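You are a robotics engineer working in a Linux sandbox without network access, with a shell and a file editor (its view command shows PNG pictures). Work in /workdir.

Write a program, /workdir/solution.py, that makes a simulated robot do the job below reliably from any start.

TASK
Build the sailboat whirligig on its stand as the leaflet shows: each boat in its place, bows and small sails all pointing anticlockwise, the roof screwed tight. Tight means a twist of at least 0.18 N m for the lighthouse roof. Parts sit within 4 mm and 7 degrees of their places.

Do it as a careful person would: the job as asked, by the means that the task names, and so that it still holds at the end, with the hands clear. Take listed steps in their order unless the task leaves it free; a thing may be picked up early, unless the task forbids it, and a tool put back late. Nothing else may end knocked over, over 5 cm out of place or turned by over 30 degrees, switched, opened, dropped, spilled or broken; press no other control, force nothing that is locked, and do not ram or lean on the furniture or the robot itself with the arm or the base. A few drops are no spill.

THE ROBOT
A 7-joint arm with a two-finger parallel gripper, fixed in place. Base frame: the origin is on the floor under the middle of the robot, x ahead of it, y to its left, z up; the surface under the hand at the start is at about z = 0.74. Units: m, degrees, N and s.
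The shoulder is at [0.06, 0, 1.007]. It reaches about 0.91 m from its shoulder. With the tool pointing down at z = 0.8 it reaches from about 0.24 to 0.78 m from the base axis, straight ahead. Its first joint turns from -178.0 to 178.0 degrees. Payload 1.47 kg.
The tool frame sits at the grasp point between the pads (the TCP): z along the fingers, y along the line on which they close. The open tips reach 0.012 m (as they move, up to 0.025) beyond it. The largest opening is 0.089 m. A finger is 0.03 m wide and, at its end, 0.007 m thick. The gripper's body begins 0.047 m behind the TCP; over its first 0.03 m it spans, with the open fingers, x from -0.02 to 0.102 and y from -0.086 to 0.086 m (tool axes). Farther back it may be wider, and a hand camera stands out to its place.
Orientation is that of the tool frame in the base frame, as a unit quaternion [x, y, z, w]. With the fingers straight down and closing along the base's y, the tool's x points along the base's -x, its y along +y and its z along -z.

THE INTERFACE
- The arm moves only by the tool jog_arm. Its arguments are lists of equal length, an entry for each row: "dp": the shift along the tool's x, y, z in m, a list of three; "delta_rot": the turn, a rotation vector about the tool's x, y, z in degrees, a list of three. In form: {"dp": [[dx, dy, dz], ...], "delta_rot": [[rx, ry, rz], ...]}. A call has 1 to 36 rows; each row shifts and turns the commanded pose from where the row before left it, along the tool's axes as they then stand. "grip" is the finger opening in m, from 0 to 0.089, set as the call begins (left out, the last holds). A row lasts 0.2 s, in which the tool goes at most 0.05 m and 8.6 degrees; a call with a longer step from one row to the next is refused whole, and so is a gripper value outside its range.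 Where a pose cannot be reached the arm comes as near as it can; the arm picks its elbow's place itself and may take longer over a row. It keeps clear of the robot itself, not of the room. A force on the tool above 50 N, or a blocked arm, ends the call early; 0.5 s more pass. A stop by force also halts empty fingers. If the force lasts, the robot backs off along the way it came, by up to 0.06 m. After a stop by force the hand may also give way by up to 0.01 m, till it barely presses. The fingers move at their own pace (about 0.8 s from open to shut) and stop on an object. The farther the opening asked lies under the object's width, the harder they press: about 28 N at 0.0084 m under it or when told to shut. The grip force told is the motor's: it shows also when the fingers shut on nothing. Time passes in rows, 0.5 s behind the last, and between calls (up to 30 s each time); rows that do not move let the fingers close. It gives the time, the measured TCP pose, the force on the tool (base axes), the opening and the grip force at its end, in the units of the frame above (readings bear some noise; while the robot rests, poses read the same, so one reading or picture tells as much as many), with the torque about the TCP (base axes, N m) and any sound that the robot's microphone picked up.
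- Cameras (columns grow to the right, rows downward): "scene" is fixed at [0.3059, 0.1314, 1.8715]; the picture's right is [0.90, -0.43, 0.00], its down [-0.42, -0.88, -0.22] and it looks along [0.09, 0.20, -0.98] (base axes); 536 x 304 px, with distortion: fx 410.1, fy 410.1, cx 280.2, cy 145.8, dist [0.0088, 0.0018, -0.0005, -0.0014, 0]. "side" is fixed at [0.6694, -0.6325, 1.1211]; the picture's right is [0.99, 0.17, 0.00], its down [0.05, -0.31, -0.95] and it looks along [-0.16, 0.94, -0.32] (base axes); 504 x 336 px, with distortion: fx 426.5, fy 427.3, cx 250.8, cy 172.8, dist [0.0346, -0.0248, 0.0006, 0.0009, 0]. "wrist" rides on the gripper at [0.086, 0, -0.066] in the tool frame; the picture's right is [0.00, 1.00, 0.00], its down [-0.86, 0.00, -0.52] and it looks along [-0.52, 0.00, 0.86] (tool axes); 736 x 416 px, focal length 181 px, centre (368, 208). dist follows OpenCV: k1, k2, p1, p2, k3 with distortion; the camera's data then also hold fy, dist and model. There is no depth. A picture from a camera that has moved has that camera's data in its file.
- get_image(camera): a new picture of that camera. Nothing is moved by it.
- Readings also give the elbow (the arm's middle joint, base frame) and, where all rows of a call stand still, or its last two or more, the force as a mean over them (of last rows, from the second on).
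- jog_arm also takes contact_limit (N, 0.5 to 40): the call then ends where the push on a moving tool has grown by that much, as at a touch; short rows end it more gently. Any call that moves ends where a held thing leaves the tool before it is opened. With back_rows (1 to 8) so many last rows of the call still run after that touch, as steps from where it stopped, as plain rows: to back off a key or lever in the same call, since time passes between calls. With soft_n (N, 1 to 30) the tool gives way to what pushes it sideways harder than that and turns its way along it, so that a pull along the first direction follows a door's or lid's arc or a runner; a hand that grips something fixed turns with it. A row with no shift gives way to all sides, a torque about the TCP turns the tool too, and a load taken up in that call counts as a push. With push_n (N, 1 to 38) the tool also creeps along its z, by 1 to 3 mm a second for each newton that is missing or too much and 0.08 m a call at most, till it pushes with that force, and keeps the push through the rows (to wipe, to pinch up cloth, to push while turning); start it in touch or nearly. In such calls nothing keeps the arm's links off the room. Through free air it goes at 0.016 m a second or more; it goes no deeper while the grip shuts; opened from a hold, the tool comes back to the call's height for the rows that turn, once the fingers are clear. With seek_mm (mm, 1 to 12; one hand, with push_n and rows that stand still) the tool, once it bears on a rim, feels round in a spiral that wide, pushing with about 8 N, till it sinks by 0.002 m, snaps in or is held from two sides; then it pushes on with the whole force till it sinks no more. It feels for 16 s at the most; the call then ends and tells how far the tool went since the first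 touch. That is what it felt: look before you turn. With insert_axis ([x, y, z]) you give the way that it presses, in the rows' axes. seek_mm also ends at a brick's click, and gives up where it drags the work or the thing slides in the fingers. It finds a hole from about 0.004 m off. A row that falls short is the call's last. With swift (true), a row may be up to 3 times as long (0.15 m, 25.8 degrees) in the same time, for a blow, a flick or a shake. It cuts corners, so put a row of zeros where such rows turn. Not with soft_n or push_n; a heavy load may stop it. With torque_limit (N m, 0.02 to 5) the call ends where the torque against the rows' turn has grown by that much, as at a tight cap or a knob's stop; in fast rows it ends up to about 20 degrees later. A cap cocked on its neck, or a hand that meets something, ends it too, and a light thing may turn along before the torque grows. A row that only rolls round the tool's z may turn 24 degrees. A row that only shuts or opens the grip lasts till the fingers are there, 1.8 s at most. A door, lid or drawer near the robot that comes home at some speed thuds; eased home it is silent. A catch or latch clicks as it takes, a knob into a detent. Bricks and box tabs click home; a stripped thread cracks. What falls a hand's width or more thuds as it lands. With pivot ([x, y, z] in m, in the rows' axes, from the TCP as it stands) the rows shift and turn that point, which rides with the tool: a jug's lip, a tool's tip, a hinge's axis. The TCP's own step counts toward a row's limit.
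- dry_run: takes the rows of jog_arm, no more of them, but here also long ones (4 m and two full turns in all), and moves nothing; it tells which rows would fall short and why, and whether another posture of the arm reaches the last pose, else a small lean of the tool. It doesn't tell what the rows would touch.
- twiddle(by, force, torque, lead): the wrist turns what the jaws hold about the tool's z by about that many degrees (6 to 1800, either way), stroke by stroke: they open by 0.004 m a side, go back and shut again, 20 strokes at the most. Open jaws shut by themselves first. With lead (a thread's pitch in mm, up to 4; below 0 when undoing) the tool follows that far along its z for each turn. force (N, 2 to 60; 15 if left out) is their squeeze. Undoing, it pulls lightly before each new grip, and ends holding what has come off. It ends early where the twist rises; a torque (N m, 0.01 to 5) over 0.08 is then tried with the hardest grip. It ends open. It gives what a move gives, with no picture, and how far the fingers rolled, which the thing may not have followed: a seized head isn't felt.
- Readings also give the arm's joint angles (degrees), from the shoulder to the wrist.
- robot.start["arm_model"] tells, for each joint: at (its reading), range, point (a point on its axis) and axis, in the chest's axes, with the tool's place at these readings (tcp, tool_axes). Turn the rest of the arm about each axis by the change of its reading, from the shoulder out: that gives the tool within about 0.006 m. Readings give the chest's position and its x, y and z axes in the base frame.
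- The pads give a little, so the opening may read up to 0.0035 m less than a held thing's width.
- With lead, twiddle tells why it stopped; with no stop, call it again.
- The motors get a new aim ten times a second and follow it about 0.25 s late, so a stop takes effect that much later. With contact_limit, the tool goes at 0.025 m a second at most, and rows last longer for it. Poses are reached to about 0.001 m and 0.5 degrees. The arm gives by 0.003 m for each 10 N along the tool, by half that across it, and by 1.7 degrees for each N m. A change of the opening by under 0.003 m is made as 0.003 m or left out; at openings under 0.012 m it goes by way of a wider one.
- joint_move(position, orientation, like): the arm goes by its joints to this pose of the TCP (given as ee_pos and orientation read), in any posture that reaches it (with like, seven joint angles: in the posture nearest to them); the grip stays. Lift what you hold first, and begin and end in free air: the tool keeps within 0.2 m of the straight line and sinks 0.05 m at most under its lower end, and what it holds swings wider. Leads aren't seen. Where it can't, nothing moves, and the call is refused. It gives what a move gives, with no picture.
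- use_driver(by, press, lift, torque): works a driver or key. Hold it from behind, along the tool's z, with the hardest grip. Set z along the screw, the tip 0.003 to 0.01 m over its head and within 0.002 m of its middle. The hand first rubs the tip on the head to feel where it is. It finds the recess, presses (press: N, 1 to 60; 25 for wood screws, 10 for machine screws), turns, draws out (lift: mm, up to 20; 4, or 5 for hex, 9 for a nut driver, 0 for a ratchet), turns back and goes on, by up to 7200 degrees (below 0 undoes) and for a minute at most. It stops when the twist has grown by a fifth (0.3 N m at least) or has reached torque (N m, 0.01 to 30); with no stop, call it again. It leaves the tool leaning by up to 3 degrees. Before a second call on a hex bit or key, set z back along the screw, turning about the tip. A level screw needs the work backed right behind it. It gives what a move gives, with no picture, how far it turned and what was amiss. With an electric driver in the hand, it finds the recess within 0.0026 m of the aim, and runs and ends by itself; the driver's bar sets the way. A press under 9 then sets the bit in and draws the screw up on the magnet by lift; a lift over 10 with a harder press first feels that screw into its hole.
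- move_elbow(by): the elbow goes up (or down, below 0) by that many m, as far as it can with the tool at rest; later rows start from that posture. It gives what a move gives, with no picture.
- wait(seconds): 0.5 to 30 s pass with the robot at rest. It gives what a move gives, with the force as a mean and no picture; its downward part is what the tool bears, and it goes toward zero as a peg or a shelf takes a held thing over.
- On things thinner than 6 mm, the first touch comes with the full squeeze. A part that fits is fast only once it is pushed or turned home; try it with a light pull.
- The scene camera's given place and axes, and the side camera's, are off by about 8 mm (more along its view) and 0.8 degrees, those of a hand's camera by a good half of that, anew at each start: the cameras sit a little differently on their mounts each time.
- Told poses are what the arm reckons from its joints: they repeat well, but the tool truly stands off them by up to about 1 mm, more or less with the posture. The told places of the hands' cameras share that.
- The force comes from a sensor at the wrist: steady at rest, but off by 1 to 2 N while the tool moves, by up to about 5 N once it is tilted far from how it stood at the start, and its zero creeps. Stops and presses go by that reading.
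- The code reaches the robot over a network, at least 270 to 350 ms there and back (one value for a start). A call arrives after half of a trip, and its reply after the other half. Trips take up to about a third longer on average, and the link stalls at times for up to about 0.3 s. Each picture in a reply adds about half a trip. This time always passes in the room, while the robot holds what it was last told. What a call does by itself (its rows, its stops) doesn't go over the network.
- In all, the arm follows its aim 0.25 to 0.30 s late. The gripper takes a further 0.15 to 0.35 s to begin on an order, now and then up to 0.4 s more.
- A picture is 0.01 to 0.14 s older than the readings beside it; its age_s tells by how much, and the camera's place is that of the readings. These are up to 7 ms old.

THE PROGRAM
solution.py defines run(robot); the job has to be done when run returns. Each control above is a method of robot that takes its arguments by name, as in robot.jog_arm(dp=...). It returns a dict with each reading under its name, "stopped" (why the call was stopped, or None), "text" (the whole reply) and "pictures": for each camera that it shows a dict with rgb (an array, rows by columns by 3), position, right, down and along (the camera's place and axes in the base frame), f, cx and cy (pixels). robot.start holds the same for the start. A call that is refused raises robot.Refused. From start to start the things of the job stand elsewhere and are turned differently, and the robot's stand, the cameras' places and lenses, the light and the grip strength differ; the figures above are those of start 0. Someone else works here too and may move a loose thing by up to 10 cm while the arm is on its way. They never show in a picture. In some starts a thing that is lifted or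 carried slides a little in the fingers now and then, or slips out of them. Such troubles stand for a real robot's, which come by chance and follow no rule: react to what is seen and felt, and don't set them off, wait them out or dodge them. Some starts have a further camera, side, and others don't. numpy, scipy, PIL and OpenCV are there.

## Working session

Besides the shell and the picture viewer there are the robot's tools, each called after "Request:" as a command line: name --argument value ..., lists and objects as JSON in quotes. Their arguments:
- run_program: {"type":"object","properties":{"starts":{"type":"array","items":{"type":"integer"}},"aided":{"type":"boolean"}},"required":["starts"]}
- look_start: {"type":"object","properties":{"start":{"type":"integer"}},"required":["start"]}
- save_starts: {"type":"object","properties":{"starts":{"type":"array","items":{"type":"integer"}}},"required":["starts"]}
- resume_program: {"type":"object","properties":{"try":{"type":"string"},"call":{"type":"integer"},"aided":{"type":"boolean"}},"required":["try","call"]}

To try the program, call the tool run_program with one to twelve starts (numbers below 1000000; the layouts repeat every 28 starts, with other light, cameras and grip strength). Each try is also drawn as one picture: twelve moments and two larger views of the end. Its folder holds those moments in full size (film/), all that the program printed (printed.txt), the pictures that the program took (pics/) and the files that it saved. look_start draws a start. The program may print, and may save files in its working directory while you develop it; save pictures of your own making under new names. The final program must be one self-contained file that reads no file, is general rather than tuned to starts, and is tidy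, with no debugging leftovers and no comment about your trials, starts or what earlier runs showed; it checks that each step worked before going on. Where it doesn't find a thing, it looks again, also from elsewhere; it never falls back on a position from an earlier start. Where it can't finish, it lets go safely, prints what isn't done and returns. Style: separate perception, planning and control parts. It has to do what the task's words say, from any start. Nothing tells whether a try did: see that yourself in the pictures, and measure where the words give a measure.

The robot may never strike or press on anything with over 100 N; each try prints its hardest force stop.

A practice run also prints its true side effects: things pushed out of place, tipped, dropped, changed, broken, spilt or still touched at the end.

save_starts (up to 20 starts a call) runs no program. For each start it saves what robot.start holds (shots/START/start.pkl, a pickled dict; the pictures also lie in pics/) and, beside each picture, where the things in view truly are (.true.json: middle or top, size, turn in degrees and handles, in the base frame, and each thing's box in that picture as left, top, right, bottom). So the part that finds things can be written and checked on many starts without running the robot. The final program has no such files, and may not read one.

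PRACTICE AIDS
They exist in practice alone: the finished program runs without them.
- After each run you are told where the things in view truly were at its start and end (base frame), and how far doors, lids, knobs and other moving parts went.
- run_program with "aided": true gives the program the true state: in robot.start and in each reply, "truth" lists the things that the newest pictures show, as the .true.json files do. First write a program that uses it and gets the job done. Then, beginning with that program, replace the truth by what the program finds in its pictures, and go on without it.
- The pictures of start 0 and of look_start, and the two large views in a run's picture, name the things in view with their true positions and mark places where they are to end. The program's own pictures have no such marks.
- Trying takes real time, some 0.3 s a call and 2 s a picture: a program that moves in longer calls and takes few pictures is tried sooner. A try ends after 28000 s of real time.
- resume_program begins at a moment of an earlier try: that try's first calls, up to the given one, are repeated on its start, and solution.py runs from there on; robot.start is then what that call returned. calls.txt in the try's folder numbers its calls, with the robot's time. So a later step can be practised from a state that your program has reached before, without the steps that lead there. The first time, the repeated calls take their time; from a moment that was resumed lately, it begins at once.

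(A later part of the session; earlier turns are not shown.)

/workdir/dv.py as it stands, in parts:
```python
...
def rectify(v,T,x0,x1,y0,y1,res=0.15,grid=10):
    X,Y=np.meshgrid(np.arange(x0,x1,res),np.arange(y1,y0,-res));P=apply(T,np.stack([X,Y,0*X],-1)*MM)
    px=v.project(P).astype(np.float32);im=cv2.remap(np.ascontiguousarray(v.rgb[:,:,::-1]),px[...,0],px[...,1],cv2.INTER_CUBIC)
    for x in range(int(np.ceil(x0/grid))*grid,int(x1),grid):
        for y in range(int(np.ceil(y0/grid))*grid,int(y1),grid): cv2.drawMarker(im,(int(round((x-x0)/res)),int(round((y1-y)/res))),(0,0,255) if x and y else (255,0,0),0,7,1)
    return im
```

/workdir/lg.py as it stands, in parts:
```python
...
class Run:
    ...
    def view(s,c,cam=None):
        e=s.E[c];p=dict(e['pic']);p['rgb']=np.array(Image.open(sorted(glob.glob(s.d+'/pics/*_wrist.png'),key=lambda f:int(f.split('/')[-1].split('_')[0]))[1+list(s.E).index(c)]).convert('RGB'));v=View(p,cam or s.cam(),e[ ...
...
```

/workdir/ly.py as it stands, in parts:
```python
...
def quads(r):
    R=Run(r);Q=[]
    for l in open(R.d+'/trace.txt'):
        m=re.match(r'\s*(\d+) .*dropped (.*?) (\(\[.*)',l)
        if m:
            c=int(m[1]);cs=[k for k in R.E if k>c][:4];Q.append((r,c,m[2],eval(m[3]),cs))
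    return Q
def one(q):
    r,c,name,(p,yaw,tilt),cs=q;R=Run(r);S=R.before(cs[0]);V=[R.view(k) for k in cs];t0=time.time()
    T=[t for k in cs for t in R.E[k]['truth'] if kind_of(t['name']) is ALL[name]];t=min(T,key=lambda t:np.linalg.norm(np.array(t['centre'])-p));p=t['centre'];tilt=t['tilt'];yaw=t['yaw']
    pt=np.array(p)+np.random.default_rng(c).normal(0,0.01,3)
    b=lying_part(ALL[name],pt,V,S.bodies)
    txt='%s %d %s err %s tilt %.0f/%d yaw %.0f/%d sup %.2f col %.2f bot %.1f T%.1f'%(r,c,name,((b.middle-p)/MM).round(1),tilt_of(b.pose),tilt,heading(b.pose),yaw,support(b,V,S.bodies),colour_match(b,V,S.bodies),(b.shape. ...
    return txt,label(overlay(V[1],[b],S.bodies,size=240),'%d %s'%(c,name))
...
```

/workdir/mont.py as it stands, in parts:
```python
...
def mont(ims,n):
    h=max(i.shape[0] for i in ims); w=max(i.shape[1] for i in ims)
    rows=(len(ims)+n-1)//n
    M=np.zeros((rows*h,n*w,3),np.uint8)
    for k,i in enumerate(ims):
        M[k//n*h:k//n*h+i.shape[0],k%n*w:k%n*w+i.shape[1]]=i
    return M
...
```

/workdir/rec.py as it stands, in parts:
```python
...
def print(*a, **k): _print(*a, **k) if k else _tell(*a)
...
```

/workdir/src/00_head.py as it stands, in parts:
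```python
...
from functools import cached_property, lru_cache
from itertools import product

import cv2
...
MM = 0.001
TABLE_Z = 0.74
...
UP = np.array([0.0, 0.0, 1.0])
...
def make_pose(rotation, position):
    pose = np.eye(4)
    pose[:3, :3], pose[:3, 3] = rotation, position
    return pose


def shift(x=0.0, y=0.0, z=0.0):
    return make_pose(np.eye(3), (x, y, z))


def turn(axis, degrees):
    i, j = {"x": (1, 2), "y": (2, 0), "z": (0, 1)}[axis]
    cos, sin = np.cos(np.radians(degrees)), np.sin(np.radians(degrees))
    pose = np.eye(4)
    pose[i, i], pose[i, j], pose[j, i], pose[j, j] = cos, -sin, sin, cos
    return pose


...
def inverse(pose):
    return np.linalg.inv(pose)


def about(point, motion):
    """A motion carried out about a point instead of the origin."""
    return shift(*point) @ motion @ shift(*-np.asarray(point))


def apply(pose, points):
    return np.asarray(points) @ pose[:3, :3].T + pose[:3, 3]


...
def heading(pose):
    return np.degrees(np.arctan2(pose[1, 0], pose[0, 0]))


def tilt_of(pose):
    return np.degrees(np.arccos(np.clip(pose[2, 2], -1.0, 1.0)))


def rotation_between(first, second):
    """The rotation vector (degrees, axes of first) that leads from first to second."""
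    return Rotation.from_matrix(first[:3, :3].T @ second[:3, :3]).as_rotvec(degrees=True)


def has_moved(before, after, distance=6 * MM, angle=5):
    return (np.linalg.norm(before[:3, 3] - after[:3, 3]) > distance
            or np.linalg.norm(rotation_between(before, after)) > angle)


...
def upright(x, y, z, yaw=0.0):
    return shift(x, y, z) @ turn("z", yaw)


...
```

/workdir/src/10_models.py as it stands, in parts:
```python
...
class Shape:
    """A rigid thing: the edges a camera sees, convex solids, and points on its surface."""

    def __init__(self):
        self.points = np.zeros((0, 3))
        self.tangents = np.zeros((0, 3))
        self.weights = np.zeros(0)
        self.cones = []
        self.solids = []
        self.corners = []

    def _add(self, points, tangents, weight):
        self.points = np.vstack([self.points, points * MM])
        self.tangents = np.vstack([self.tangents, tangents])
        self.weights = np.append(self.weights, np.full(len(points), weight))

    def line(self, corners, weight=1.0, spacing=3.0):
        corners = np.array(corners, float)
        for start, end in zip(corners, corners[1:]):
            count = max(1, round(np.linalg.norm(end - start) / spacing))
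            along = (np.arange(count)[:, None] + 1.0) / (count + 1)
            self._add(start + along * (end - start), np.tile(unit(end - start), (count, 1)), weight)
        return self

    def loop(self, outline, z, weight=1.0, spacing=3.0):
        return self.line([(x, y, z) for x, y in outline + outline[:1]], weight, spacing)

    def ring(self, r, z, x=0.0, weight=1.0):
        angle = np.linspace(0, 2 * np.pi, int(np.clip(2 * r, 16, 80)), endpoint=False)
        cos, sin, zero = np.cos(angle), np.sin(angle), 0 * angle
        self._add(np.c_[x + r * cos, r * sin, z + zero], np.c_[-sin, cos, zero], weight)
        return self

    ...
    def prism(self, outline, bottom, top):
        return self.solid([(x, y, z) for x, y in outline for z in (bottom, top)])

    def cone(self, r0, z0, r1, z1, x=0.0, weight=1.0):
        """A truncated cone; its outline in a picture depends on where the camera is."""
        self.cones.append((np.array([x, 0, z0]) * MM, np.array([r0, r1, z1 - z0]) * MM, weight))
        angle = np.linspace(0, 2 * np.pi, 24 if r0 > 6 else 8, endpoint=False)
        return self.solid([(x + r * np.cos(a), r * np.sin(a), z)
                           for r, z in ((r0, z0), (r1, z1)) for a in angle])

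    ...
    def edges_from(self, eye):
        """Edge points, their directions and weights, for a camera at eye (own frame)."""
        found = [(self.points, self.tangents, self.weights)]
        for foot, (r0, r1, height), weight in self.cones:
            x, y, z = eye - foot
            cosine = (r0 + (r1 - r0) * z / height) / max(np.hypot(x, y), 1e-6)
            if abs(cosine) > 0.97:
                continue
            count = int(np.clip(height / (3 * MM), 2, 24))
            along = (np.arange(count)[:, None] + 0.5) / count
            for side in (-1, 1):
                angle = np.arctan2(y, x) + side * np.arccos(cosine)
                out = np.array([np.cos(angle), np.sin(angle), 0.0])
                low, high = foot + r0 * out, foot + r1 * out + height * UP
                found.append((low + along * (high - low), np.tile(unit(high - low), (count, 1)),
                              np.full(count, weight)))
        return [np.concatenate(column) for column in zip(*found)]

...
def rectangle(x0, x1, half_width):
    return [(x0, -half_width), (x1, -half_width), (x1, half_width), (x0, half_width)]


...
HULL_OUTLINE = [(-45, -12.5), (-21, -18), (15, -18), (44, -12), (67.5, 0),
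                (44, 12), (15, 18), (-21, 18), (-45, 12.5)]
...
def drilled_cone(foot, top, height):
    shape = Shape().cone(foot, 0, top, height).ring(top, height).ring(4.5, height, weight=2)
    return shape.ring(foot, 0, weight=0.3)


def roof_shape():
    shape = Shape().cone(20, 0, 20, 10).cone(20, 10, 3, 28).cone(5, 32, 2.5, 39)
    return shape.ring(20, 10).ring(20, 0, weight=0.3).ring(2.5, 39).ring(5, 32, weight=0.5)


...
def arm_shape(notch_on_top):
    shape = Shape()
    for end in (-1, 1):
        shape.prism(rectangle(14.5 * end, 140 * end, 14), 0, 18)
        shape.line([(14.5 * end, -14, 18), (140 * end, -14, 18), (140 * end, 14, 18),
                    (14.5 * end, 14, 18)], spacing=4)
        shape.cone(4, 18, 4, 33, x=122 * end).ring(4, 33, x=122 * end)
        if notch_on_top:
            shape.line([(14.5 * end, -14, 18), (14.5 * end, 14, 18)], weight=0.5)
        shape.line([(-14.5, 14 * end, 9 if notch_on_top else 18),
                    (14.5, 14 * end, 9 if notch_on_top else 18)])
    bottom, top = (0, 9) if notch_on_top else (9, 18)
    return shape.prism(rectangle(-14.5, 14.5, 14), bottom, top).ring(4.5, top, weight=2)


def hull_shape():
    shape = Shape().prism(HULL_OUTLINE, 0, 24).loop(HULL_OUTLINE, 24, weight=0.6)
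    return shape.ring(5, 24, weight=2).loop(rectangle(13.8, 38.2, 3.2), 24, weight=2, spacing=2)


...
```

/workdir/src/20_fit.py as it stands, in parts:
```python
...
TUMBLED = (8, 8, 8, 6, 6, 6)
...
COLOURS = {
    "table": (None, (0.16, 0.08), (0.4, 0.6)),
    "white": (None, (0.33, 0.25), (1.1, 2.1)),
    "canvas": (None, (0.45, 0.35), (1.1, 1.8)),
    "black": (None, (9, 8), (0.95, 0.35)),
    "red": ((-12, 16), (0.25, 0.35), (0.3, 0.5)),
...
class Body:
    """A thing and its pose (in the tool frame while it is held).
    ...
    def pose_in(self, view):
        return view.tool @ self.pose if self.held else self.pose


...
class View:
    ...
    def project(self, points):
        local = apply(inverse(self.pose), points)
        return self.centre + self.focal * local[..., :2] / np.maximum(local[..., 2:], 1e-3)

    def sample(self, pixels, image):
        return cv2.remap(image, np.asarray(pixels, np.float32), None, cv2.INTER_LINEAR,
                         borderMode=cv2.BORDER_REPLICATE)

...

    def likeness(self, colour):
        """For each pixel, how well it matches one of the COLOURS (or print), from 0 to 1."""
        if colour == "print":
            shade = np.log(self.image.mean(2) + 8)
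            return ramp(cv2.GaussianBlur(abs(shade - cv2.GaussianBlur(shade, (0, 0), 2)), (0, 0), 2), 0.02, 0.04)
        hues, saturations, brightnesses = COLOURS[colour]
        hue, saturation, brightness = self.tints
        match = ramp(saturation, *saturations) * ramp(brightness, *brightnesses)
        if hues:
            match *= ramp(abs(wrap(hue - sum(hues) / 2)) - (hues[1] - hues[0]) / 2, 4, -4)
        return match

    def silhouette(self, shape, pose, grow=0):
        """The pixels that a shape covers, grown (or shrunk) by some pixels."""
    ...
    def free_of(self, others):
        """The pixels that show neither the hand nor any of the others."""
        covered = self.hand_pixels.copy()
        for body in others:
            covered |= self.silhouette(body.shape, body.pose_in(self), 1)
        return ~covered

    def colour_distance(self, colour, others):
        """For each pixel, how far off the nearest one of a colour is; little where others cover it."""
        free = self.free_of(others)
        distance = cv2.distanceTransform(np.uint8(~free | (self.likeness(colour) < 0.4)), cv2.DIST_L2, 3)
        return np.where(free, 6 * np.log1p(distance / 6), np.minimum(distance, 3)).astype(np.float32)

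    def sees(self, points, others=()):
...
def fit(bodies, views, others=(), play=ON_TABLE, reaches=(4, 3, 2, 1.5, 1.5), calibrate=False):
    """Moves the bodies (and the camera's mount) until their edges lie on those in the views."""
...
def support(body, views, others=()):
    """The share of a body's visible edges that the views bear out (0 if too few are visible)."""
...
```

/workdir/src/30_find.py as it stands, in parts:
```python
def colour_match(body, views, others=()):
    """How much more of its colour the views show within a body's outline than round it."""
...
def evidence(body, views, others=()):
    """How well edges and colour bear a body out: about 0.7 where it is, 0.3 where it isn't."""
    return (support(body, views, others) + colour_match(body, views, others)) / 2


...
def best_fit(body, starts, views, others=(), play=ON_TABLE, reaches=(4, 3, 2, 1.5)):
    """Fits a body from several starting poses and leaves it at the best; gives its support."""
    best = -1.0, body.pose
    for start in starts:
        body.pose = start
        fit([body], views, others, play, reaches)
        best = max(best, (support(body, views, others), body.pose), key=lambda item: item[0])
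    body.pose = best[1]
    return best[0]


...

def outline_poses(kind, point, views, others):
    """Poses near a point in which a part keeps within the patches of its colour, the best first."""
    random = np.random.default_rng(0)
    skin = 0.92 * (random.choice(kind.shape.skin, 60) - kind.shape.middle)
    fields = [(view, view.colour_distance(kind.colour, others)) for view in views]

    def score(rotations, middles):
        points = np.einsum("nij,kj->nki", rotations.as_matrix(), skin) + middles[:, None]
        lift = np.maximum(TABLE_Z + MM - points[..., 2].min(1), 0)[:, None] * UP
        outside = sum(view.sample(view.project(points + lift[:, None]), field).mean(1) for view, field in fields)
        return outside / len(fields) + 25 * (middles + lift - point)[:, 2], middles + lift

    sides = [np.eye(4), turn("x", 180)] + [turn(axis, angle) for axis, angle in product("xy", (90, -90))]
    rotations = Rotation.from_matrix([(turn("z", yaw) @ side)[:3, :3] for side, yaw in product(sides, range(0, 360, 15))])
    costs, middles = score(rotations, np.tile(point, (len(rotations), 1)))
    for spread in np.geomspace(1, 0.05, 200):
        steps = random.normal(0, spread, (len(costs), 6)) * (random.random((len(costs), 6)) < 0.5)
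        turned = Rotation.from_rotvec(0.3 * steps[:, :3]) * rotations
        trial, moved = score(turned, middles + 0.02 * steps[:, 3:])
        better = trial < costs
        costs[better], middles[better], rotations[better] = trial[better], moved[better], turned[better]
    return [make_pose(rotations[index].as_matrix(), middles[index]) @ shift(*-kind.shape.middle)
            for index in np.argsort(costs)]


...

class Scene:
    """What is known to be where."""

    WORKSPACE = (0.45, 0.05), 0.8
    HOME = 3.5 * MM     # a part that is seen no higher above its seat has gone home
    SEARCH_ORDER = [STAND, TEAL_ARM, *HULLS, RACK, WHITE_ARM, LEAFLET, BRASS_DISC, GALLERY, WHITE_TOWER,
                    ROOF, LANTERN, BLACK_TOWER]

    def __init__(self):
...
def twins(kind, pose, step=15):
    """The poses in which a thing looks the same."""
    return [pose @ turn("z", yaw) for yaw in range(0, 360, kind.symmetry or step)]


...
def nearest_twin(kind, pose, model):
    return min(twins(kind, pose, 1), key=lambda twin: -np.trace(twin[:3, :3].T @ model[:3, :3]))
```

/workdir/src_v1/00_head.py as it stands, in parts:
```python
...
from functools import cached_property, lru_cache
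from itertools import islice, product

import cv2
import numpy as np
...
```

View /workdir/v/a.png

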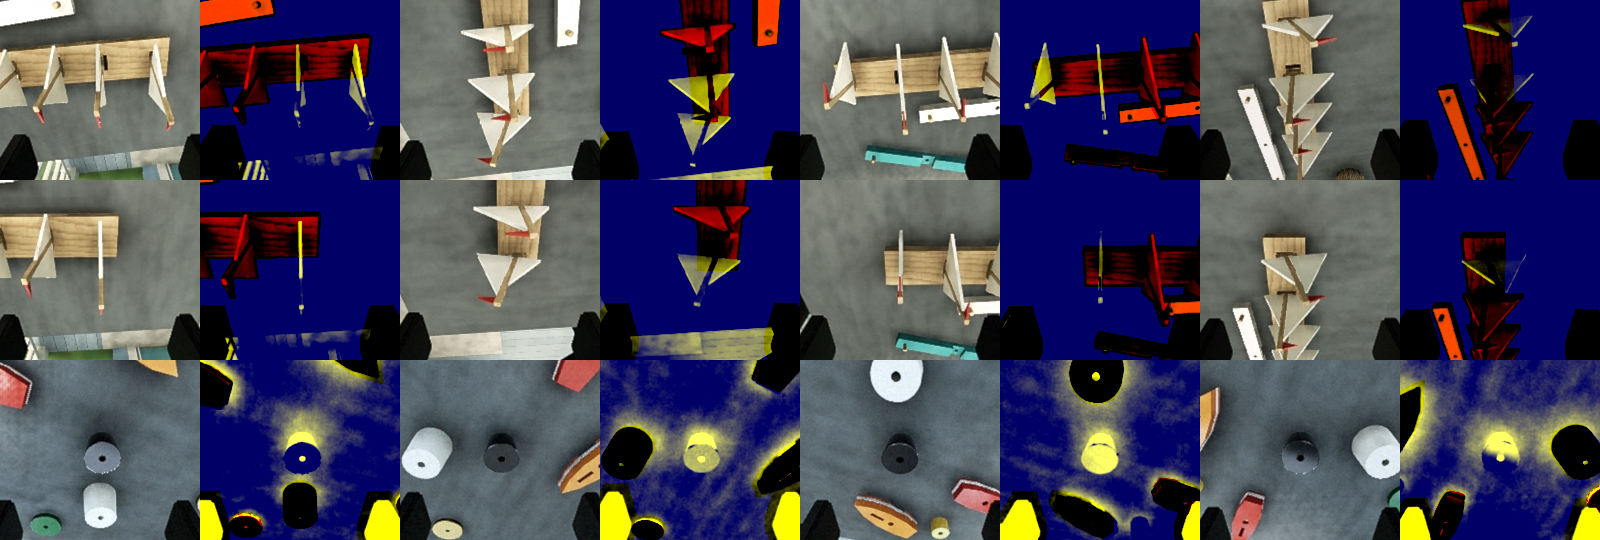

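```bash
cd /workdir && python3 - <<'EOF'
p='src/30_find.py'; s=open(p).read()
a=s.index("def outline_poses("); b=s.index("class Scene:")
s=s[:a]+'''def outline_poses(kind, point, views, others, starts, may_tip):
    """Moves poses near a point until the part keeps within the patches of its colour; the best first."""
    random = np.random.default_rng(0)
    skin = 0.92 * (random.choice(kind.shape.skin, 60) - kind.shape.middle)
    fields = [(view, view.colour_distance(kind.colour, others)) for view in views]

    def score(rotations, middles):
        points = np.einsum("nij,kj->nki", rotations.as_matrix(), skin) + middles[:, None]
        lift = np.maximum(TABLE_Z + MM - points[..., 2].min(1), 0)[:, None] * UP
        outside = np.mean([view.sample(view.project(points + lift[:, None]), field) for view, field in fields], (0, 2))
        return outside + 8 * (middles + lift)[:, 2], middles + lift

    rotations = Rotation.from_matrix([start[:3, :3] for start in starts])
    costs, middles = score(rotations, np.tile(point, (len(starts), 1)))
    for spread in np.geomspace(1, 0.05, 200):
        steps = random.normal(0, spread, (len(costs), 6)) * (random.random((len(costs), 6)) < 0.5)
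        turned = Rotation.from_rotvec(0.3 * steps[:, :3] * (may_tip, may_tip, 1)) * rotations
        trial, moved = score(turned, middles + 0.02 * steps[:, 3:])
        better = trial < costs
        costs[better], middles[better], rotations[better] = trial[better], moved[better], turned[better]
    poses = []
    for index in np.argsort(costs):
        pose = make_pose(rotations[index].as_matrix(), middles[index]) @ shift(*-kind.shape.middle)
        if all(has_moved(nearest_twin(kind, pose, other), other, 5 * MM, 10) for other in poses):
            poses.append(pose)
            yield pose


def lying_part(kind, point, views, others):
    """The part in the pose, however tumbled, that best explains what is seen near a point."""
    def refined(pose):
        body = Body(kind, pose)
        fit([body], views, others, TUMBLED, (8, 6, 4, 3, 2, 1.5))
        sunk = max(TABLE_Z - 2 * MM - kind.shape.bottom(body.pose), 0)
        return evidence(body, views, others) + 0.02 * body.pose[2, 2] - 20 * sunk, body

    flips = [about(kind.shape.middle, turn(axis, 180)) for axis in "xyz"]
    sides = [np.eye(4), turn("x", 180)] + [turn(axis, angle) for axis, angle in product("xy", (90, -90))]
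    groups = [[turn("z", yaw) @ side for yaw in range(0, 360, 12)] for side in sides]
    starts = list(islice(outline_poses(kind, point, views, others, sum(groups, []), True), 12))
    for group in groups:
        starts += islice(outline_poses(kind, point, views, others, group, False), 3)
    best = max(map(refined, starts), key=itemgetter(0))
    for _ in range(2):
        pose = best[1].pose
        starts = [pose @ flip for flip in flips] + [pose @ shift(*step) for step in 5 * MM * np.r_[np.eye(3), -np.eye(3)]]
        best = max(best, *map(refined, starts), key=itemgetter(0))
    body = best[1]
    body.pose = min(twins(kind, body.pose, 1), key=lambda twin: abs(twin[2, 1]))
    if tilt_of(body.pose) < 4 and body.pose[2, 3] < TABLE_Z + 4 * MM:
        best_fit(body, [upright(*body.pose[:2, 3], TABLE_Z, heading(body.pose))], views, others)
    return body


'''+s[b:]
s=s.replace("key=lambda item: item[0]","key=itemgetter(0)")
s=s.replace('''    return min(twins(kind, pose, 1), key=lambda twin: -np.trace(twin[:3, :3].T @ model[:3, :3]))''','''    relative = pose[:3, :3].T @ model[:3, :3]
    yaw = np.degrees(np.arctan2(relative[1, 0] - relative[0, 1], relative[0, 0] + relative[1, 1]))
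    return pose @ turn("z", kind.symmetry * round(yaw / kind.symmetry) if kind.symmetry else yaw)''')
open(p,'w').write(s)
for p in ('src/20_fit.py','src/45_plan.py'):
    s=open(p).read().replace("key=lambda item: item[0]","key=itemgetter(0)");open(p,'w').write(s)
p='src/00_head.py'; s=open(p).read()
s=s.replace("from itertools import product\n","from itertools import islice, product\nfrom operator import itemgetter\n");open(p,'w').write(s)

p='src/20_fit.py'; s=open(p).read()
s=s.replace('''        free = self.free_of(others)
        distance = cv2.distanceTransform(np.uint8(~free | (self.likeness(colour) < 0.4)), cv2.DIST_L2, 3)
        return np.where(free, 6 * np.log1p(distance / 6), np.minimum(distance, 3)).astype(np.float32)
''','''        own = (self.likeness(colour) > 0.3) & ~self.hand_pixels
        for body in others:
            own &= ~self.silhouette(body.shape, body.pose_in(self), 2) | (self.likeness(body.kind.colour) < 0.1)
        distance = cv2.distanceTransform(np.uint8(~own), cv2.DIST_L2, 3)
        return np.where(self.free_of(others), 6 * np.log1p(distance / 6), np.minimum(distance, 5)).astype(np.float32)
''')
s=s.replace('''    def likeness(self, colour):
        """For each pixel, how well it matches one of the COLOURS (or print), from 0 to 1."""
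''','''    @lru_cache(maxsize=64)
    def likeness(self, colour):
        """For each pixel, how well it matches one of the COLOURS (or print), from 0 to 1."""
''')
open(p,'w').write(s)

p='src/10_models.py'; s=open(p).read()
s=s.replace('''    """A rigid thing: the edges a camera sees, convex solids, and points on its surface."""

    def __init__(self):
''','''    """A rigid thing: the edges a camera sees, convex solids, and points on its surface.

    underside is a shape with further edges, which count only for a camera that isn't well above.
    """

    def __init__(self, underside=None):
        self.underside = underside
''')
s=s.replace('''        found = [(self.points, self.tangents, self.weights)]
''','''        found = [(self.points, self.tangents, self.weights)]
        if self.underside and eye[2] < 0.04:
            found.append(self.underside.edges_from(eye))
''')
s=s.replace('''    shape = Shape().cone(foot, 0, top, height).ring(top, height).ring(4.5, height, weight=2)
    return shape.ring(foot, 0, weight=0.3)''','''    shape = Shape(Shape().ring(foot, 0, weight=0.7).ring(4.5, 0, weight=2)).cone(foot, 0, top, height)
    return shape.ring(top, height).ring(4.5, height, weight=2).ring(foot, 0, weight=0.3)''')
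s=s.replace('''    shape = Shape().cone(20, 0, 20, 10).cone(20, 10, 3, 28).cone(5, 32, 2.5, 39)''','''    shape = Shape(Shape().ring(20, 0, weight=0.7)).cone(20, 0, 20, 10).cone(20, 10, 3, 28).cone(5, 32, 2.5, 39)''')
s=s.replace('''    shape = Shape()
    for end in (-1, 1):
        shape.prism(rectangle(14.5 * end, 140 * end, 14), 0, 18)
''','''    shape = Shape(Shape())
    bottom, top = (0, 9) if notch_on_top else (9, 18)
    for end in (-1, 1):
        shape.prism(rectangle(14.5 * end, 140 * end, 14), 0, 18)
        shape.underside.line([(14.5 * end, -14, 0), (140 * end, -14, 0), (140 * end, 14, 0),
                              (14.5 * end, 14, 0)], spacing=4)
        shape.underside.line([(-14.5, 14 * end, bottom), (14.5, 14 * end, bottom)])
''')
s=s.replace('''        shape.line([(-14.5, 14 * end, 9 if notch_on_top else 18),
                    (14.5, 14 * end, 9 if notch_on_top else 18)])
    bottom, top = (0, 9) if notch_on_top else (9, 18)
''','''        shape.line([(-14.5, 14 * end, top), (14.5, 14 * end, top)])
''')
s=s.replace('''    shape = Shape().prism(HULL_OUTLINE, 0, 24).loop(HULL_OUTLINE, 24, weight=0.6)''','''    underside = Shape().loop(HULL_OUTLINE, 0, weight=0.6).loop(rectangle(-14.5, 14.5, 18), 0)
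    shape = Shape(underside).prism(HULL_OUTLINE, 0, 24).loop(HULL_OUTLINE, 24, weight=0.6)''')
open(p,'w').write(s)

s=open('ly.py').read()
s=s.replace("    b=lying_part(ALL[name],pt,V,S.bodies)\n","    if r=='021_start4' and c in (49,72): pt=np.array([0.618, 0.478, 0.742]) if c==49 else np.array([0.534, 0.39, 0.824]);p=pt\n    b=lying_part(ALL[name],pt,V,S.bodies)\n")
open('ly.py','w').write(s)
EOF
export OMP_NUM_THREADS=1 OPENBLAS_NUM_THREADS=1; time python3 ly.py
```

```text
021_start4 49 sail err [ 0.4 -1.3  0.8] tilt 90/0 yaw 129/-110 sup 0.85 col 0.93 bot -0.6 T13.6
021_start4 72 sail err [ 84.3  86.6 -80.6] tilt 90/0 yaw 130/-110 sup 0.84 col 0.90 bot 0.3 T11.9
021_start4 103 sail err [135.4  55.5 -67.4] tilt 90/0 yaw 130/-113 sup 0.83 col 0.89 bot -0.8 T11.2
021_start4 143 lantern bead err [-0.5  0.3  0. ] tilt 0/0 yaw -114/103 sup 0.85 col 0.94 bot 0.0 T7.2
021_start4 166 black tower piece err [-3.8 -0.2  4.8] tilt 93/180 yaw 43/93 sup 0.45 col 0.38 bot 0.7 T6.2
021_start4 189 white tower piece err [-0.7 -1.   0.6] tilt 180/180 yaw -60/-11 sup 0.87 col 0.73 bot 0.0 T7.1
021_start4 212 gallery disc err [-0.7 -0.7  0.5] tilt 0/0 yaw -33/10 sup 0.85 col 0.79 bot 0.0 T7.1
021_start4 236 red hull err [-1.2 -0.1  0. ] tilt 0/0 yaw -78/-77 sup 0.85 col 0.88 bot 0.0 T7.2
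021_start4 259 blue hull err [-1.1  0.4  0. ] tilt 0/0 yaw -56/-56 sup 0.87 col 0.67 bot 0.0 T7.0
021_start4 287 orange hull err [-1.7  0.4 -1.3] tilt 176/180 yaw 159/161 sup 0.67 col 0.59 bot -4.6 T7.7
021_start4 310 green hull err [-0.7 -0.3 -0. ] tilt 0/0 yaw 88/88 sup 0.85 col 0.60 bot -0.0 T6.7
021_start4 334 teal arm err [-0.7 -0.9  0.5] tilt 90/90 yaw 99/-81 sup 0.80 col 0.91 bot 0.4 T6.4
021_start4 357 white arm err [-0.7 -1.   0.3] tilt 90/90 yaw 37/37 sup 0.88 col 0.73 bot -0.0 T7.9
021_start12 50 sail err [ 4.9 -5.6  0.7] tilt 6/15 yaw 131/-50 sup 0.63 col 0.24 bot 4.6 T13.0
021_start12 73 sail err [ 0.8  0.4 -0.6] tilt 0/0 yaw -49/-49 sup 0.85 col 0.29 bot 19.2 T9.7
021_start12 96 sail err [ 1.2  0.2 -1.1] tilt 0/0 yaw -49/-49 sup 0.79 col 0.22 bot 18.8 T15.2
021_start12 119 sail err [-0.1 -0.3 -0.3] tilt 98/98 yaw -104/-103 sup 0.84 col 0.73 bot -0.4 T9.6
021_start12 158 lantern bead err [ 0.1 -0.1  0.8] tilt 89/90 yaw -66/2 sup 0.81 col 0.83 bot 0.6 T6.0
021_start12 182 black tower piece err [ 0.4 -0.7 -0.3] tilt 96/97 yaw 113/24 sup 0.70 col 0.58 bot -0.3 T8.4
021_start12 207 white tower piece err [ 0.7  0.  -0.7] tilt 180/180 yaw -67/43 sup 0.84 col 0.47 bot -1.3 T9.0
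021_start12 231 gallery disc err [ 0.6 -0.4  0.5] tilt 0/180 yaw -56/-101 sup 0.78 col 0.71 bot 0.0 T7.2
021_start12 254 red hull err [ 0.7  0.9 -0.4] tilt 32/34 yaw 139/139 sup 0.86 col 0.82 bot -0.4 T8.1
021_start12 281 blue hull err [ 0.6 -0.5 -0. ] tilt 0/0 yaw 120/120 sup 0.85 col 0.76 bot -0.0 T7.1
021_start12 312 green hull err [ 0.1 -1.3  1. ] tilt 89/90 yaw 22/23 sup 0.59 col 0.65 bot -0.5 T7.3
real	1m47.842s
user	3m28.358s
sys	0m0.600s
```

View /workdir/v/a.png

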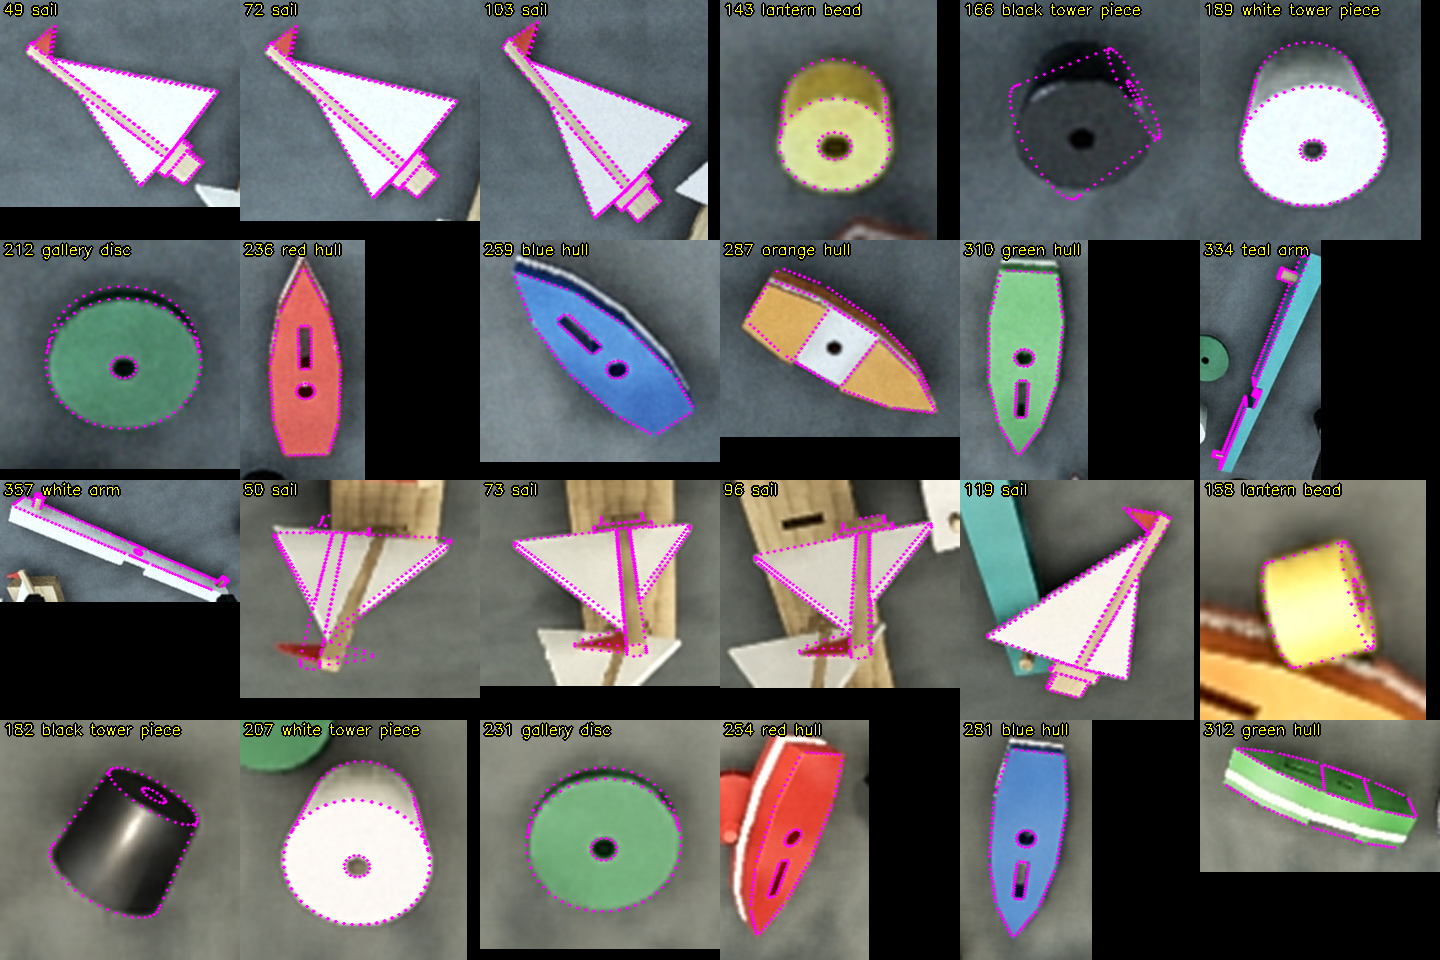

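```bash
cd /workdir && python3 - <<'EOF'
p='src/30_find.py'; s=open(p).read()
a=s.index("def lying_part("); b=s.index("class Scene:")
s=s[:a]+'''def lying_part(kind, point, views, others):
    """The part in the pose, however tumbled, that best explains what is seen near a point."""
    def refined(pose):
        body = Body(kind, pose)
        fit([body], views, others, TUMBLED, (8, 6, 4, 3, 2, 1.5))
        body.pose = min(twins(kind, body.pose, 1), key=lambda twin: abs(twin[2, 1]))
        sunk = max(TABLE_Z - 2 * MM - kind.shape.bottom(body.pose), 0)
        return evidence(body, views, others) + 0.02 * body.pose[2, 2] - 20 * sunk, body

    sides = [turn("x", angle) for angle in (0, 180, 90, -90)] + [turn("y", angle) for angle in (90, -90)]
    groups = [[turn("z", yaw) @ side for yaw in range(0, 360, 12)] for side in sides]
    starts = list(islice(outline_poses(kind, point, views, others, sum(groups, []), True), 12))
    for group in groups:
        starts += islice(outline_poses(kind, point, views, others, group, False), 3)
    merit, body = max(map(refined, starts), key=itemgetter(0))

    turns = sides + [turn("z", yaw) @ turn("y", angle) for yaw, angle in product((0, 180), (0, 18, -18, 180))]
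    changes = [about(kind.shape.middle, change) for change in turns]
    changes += [shift(*step) for step in 5 * MM * np.vstack([np.eye(3), -np.eye(3)])]
    before = -1.0
    while merit > before + 0.02:
        before = merit
        merit, body = max((merit, body), *(refined(body.pose @ change) for change in changes), key=itemgetter(0))
    if tilt_of(body.pose) < 4 and body.pose[2, 3] < TABLE_Z + 4 * MM:
        best_fit(body, [upright(*body.pose[:2, 3], TABLE_Z, heading(body.pose))], views, others)
    return body


'''+s[b:]
open(p,'w').write(s)
EOF
cat > q3.py <<'EOF'
from ly import *
r,c='021_start12',312
q=[q for q in quads(r) if q[1]==c][0];R=Run(r);S=R.before(q[4][0]);k=ALL[q[2]];V=[R.view(x) for x in q[4]]
ims=[]
for sgn in (90,-90):
    b=Body(k,upright(*q[3][0],23)@turn('x',sgn)@shift(*-k.shape.middle));fit([b],V,S.bodies,TUMBLED,(6,4,3,2,1.5));print(sgn,support(b,V,S.bodies),(b.middle-q[3][0])/MM)
    for v in V[:2]: ims.append(rectify(v,b.pose@shift(0,np.sign(sgn)*0.018,0)@turn('x',90),-30,30,-8,32,0.15,5))
cv2.imwrite('v/a.png',mont(ims,2))
EOF
python3 q3.py
```

```text
90 0.7227010453863038 [-0.6634 -0.5213 -0.6888]
-90 0.5822364935088438 [ 0.0684 -1.2656  0.9269]
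```

View /workdir/v/a.png

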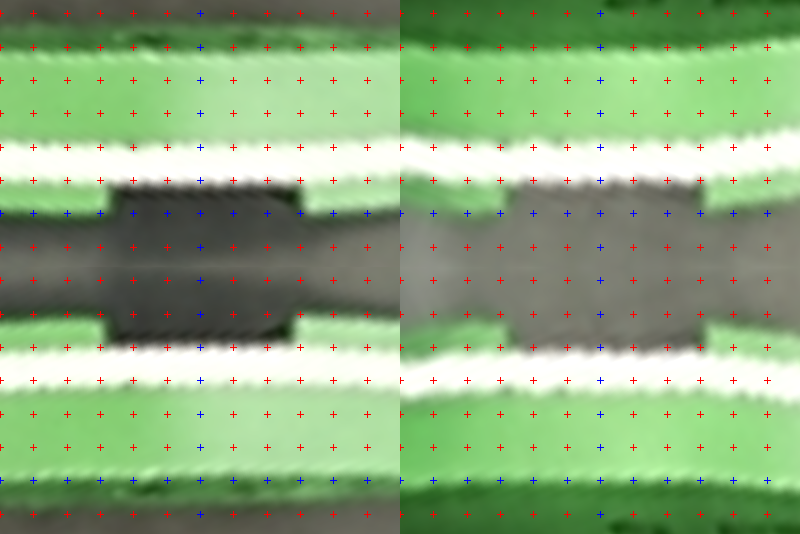

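```bash
cd /workdir && python3 - <<'EOF'
p='src/10_models.py'; s=open(p).read()
s=s.replace('''    underside = Shape().loop(HULL_OUTLINE, 0, weight=0.6).loop(rectangle(-14.5, 14.5, 18), 0)
''','''    underside = Shape().loop(rectangle(-14.5, 14.5, 18), 0)     # the groove, the keel line and the white stripe
    for z in (0, 5, 10):
        underside.loop(HULL_OUTLINE, z, weight=0.6)
''')
open(p,'w').write(s)
EOF
export OMP_NUM_THREADS=1 OPENBLAS_NUM_THREADS=1; time python3 ly.py 166 50 312 287 254 73 182 236
```

```text
021_start4 166 black tower piece err [-1.  -0.1  0.2] tilt 179/180 yaw -165/93 sup 0.86 col 0.36 bot -0.5 T12.7
021_start4 236 red hull err [-1.2 -0.1  0. ] tilt 0/0 yaw -78/-77 sup 0.85 col 0.88 bot 0.0 T8.5
021_start4 287 orange hull err [-1.1  0.3 -0.7] tilt 176/180 yaw 160/161 sup 0.69 col 0.59 bot -2.5 T10.2
021_start12 50 sail err [ 4.9 -5.6  0.7] tilt 6/15 yaw 131/-50 sup 0.63 col 0.24 bot 4.6 T13.7
021_start12 73 sail err [ 0.8  0.4 -0.6] tilt 0/0 yaw -49/-49 sup 0.85 col 0.29 bot 19.2 T13.2
021_start12 182 black tower piece err [ 0.3 -0.7 -0.3] tilt 96/97 yaw -59/24 sup 0.71 col 0.58 bot -0.4 T8.1
021_start12 254 red hull err [ 0.7  0.9 -0.5] tilt 32/34 yaw 139/139 sup 0.86 col 0.82 bot -0.4 T6.7
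021_start12 312 green hull err [-0.6 -0.5 -0.7] tilt 90/90 yaw 23/23 sup 0.75 col 0.67 bot -1.1 T8.7
real	0m44.597s
user	1m22.163s
sys	0m0.463s
```

```bash
cd /workdir && cat > q3.py <<'EOF'
from ly import *
r,c='021_start12',50
q=[q for q in quads(r) if q[1]==c][0];R=Run(r);S=R.before(q[4][0]);k=ALL[q[2]];V=[R.view(x) for x in q[4]]
ims=[];P={}
for yaw in (-50,130):
  for a in (15,-15,6,-6):
    b=Body(k,upright(*q[3][0],yaw)@turn('y',a)@shift(*-k.shape.middle));fit([b],V,S.bodies,TUMBLED,(8,6,4,3,2,1.5));print(yaw,a,'%.2f %.2f'%(support(b,V,S.bodies),colour_match(b,V,S.bodies)),(b.middle-q[3][0])/MM,tilt_of(b.pose));P[yaw,a]=b.pose
for a in (6,-6):
  for t in (15,-15):
    D=inverse(P[130,a])@P[-50,t];print(a,t,rotation_between(np.eye(4),turn('z',180)@D),(apply(D,k.shape.middle)-k.shape.middle)/MM)
print(k.shape.middle,k.shape.skin.mean(0))
EOF
python3 q3.py
```

```text
-50 15 0.53 0.16 [ 0.1417 -0.1501 -3.8234] 11.615756464920223
-50 -15 0.83 0.25 [-0.0405  0.2007 -0.8687] 14.018783628593456
-50 6 0.54 0.19 [ 0.4449 -0.3412  1.5951] 2.0096251568031644
-50 -6 0.83 0.25 [-0.0265  0.1867 -0.9362] 13.998410239702244
130 15 0.59 0.19 [ 1.8774 -1.9995  0.2723] 12.939691851960896
130 -15 0.58 0.13 [-3.829   4.4669  0.3039] 17.82095326212416
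130 6 0.62 0.22 [ 3.604  -4.0973  1.2422] 10.343715747958441
130 -6 0.54 0.16 [-1.3142  1.4954 -2.1136] 9.34444956792328
6 15 [-0.1496 21.9396 -0.8702] [ 6.0735  0.0231 -4.0421]
6 -15 [-0.0027 -3.6773 -0.5443] [ 5.9223 -0.0419 -1.0657]
-6 15 [ 0.0026  2.2753 -0.3081] [-2.4443 -0.0754 -1.3306]
-6 -15 [  0.2194 -23.341    0.0185] [-1.5845 -0.1313  1.5232]
[-0.012  0.     0.064] [-0.0058  0.      0.0533]
```

```bash
cd /workdir && python3 - <<'EOF'
p='src/30_find.py'; s=open(p).read()
a=s.index("    turns = sides + [turn("); b=s.index("    before = -1.0\n")
s=s[:a]+'''    steps = [shift(*step) for step in 6 * MM * np.vstack([np.eye(3), -np.eye(3)])]
    turns = sides + [turn("y", angle) for angle in (15, -15, 180)]
    changes = steps + [about(kind.shape.middle, change) for change in turns]
    changes += [about(kind.shape.middle, turn("z", 180)) @ shift(x * MM) for x in range(-9, 10, 3)]
'''+s[b:]
open(p,'w').write(s)
EOF
export OMP_NUM_THREADS=1 OPENBLAS_NUM_THREADS=1; time python3 ly.py 166 50 312 287 96 334
```

```text
021_start4 166 black tower piece err [-1.  -0.1  0.2] tilt 180/180 yaw 22/93 sup 0.85 col 0.37 bot -0.5 T11.6
021_start4 287 orange hull err [-1.2  0.5 -0.9] tilt 176/180 yaw 160/161 sup 0.68 col 0.59 bot -3.0 T11.4
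021_start4 334 teal arm err [-0.7 -0.9  0.5] tilt 90/90 yaw 99/-81 sup 0.80 col 0.91 bot 0.4 T9.3
021_start12 50 sail err [-0.   0.2 -0.9] tilt 14/15 yaw -50/-50 sup 0.83 col 0.25 bot 7.1 T19.9
021_start12 96 sail err [ 1.2  0.2 -1.1] tilt 0/0 yaw -49/-49 sup 0.79 col 0.22 bot 18.8 T16.0
021_start12 312 green hull err [-0.7 -0.5 -0.7] tilt 90/90 yaw 23/23 sup 0.75 col 0.67 bot -1.1 T11.2
real	0m44.037s
user	1m19.703s
sys	0m0.464s
```

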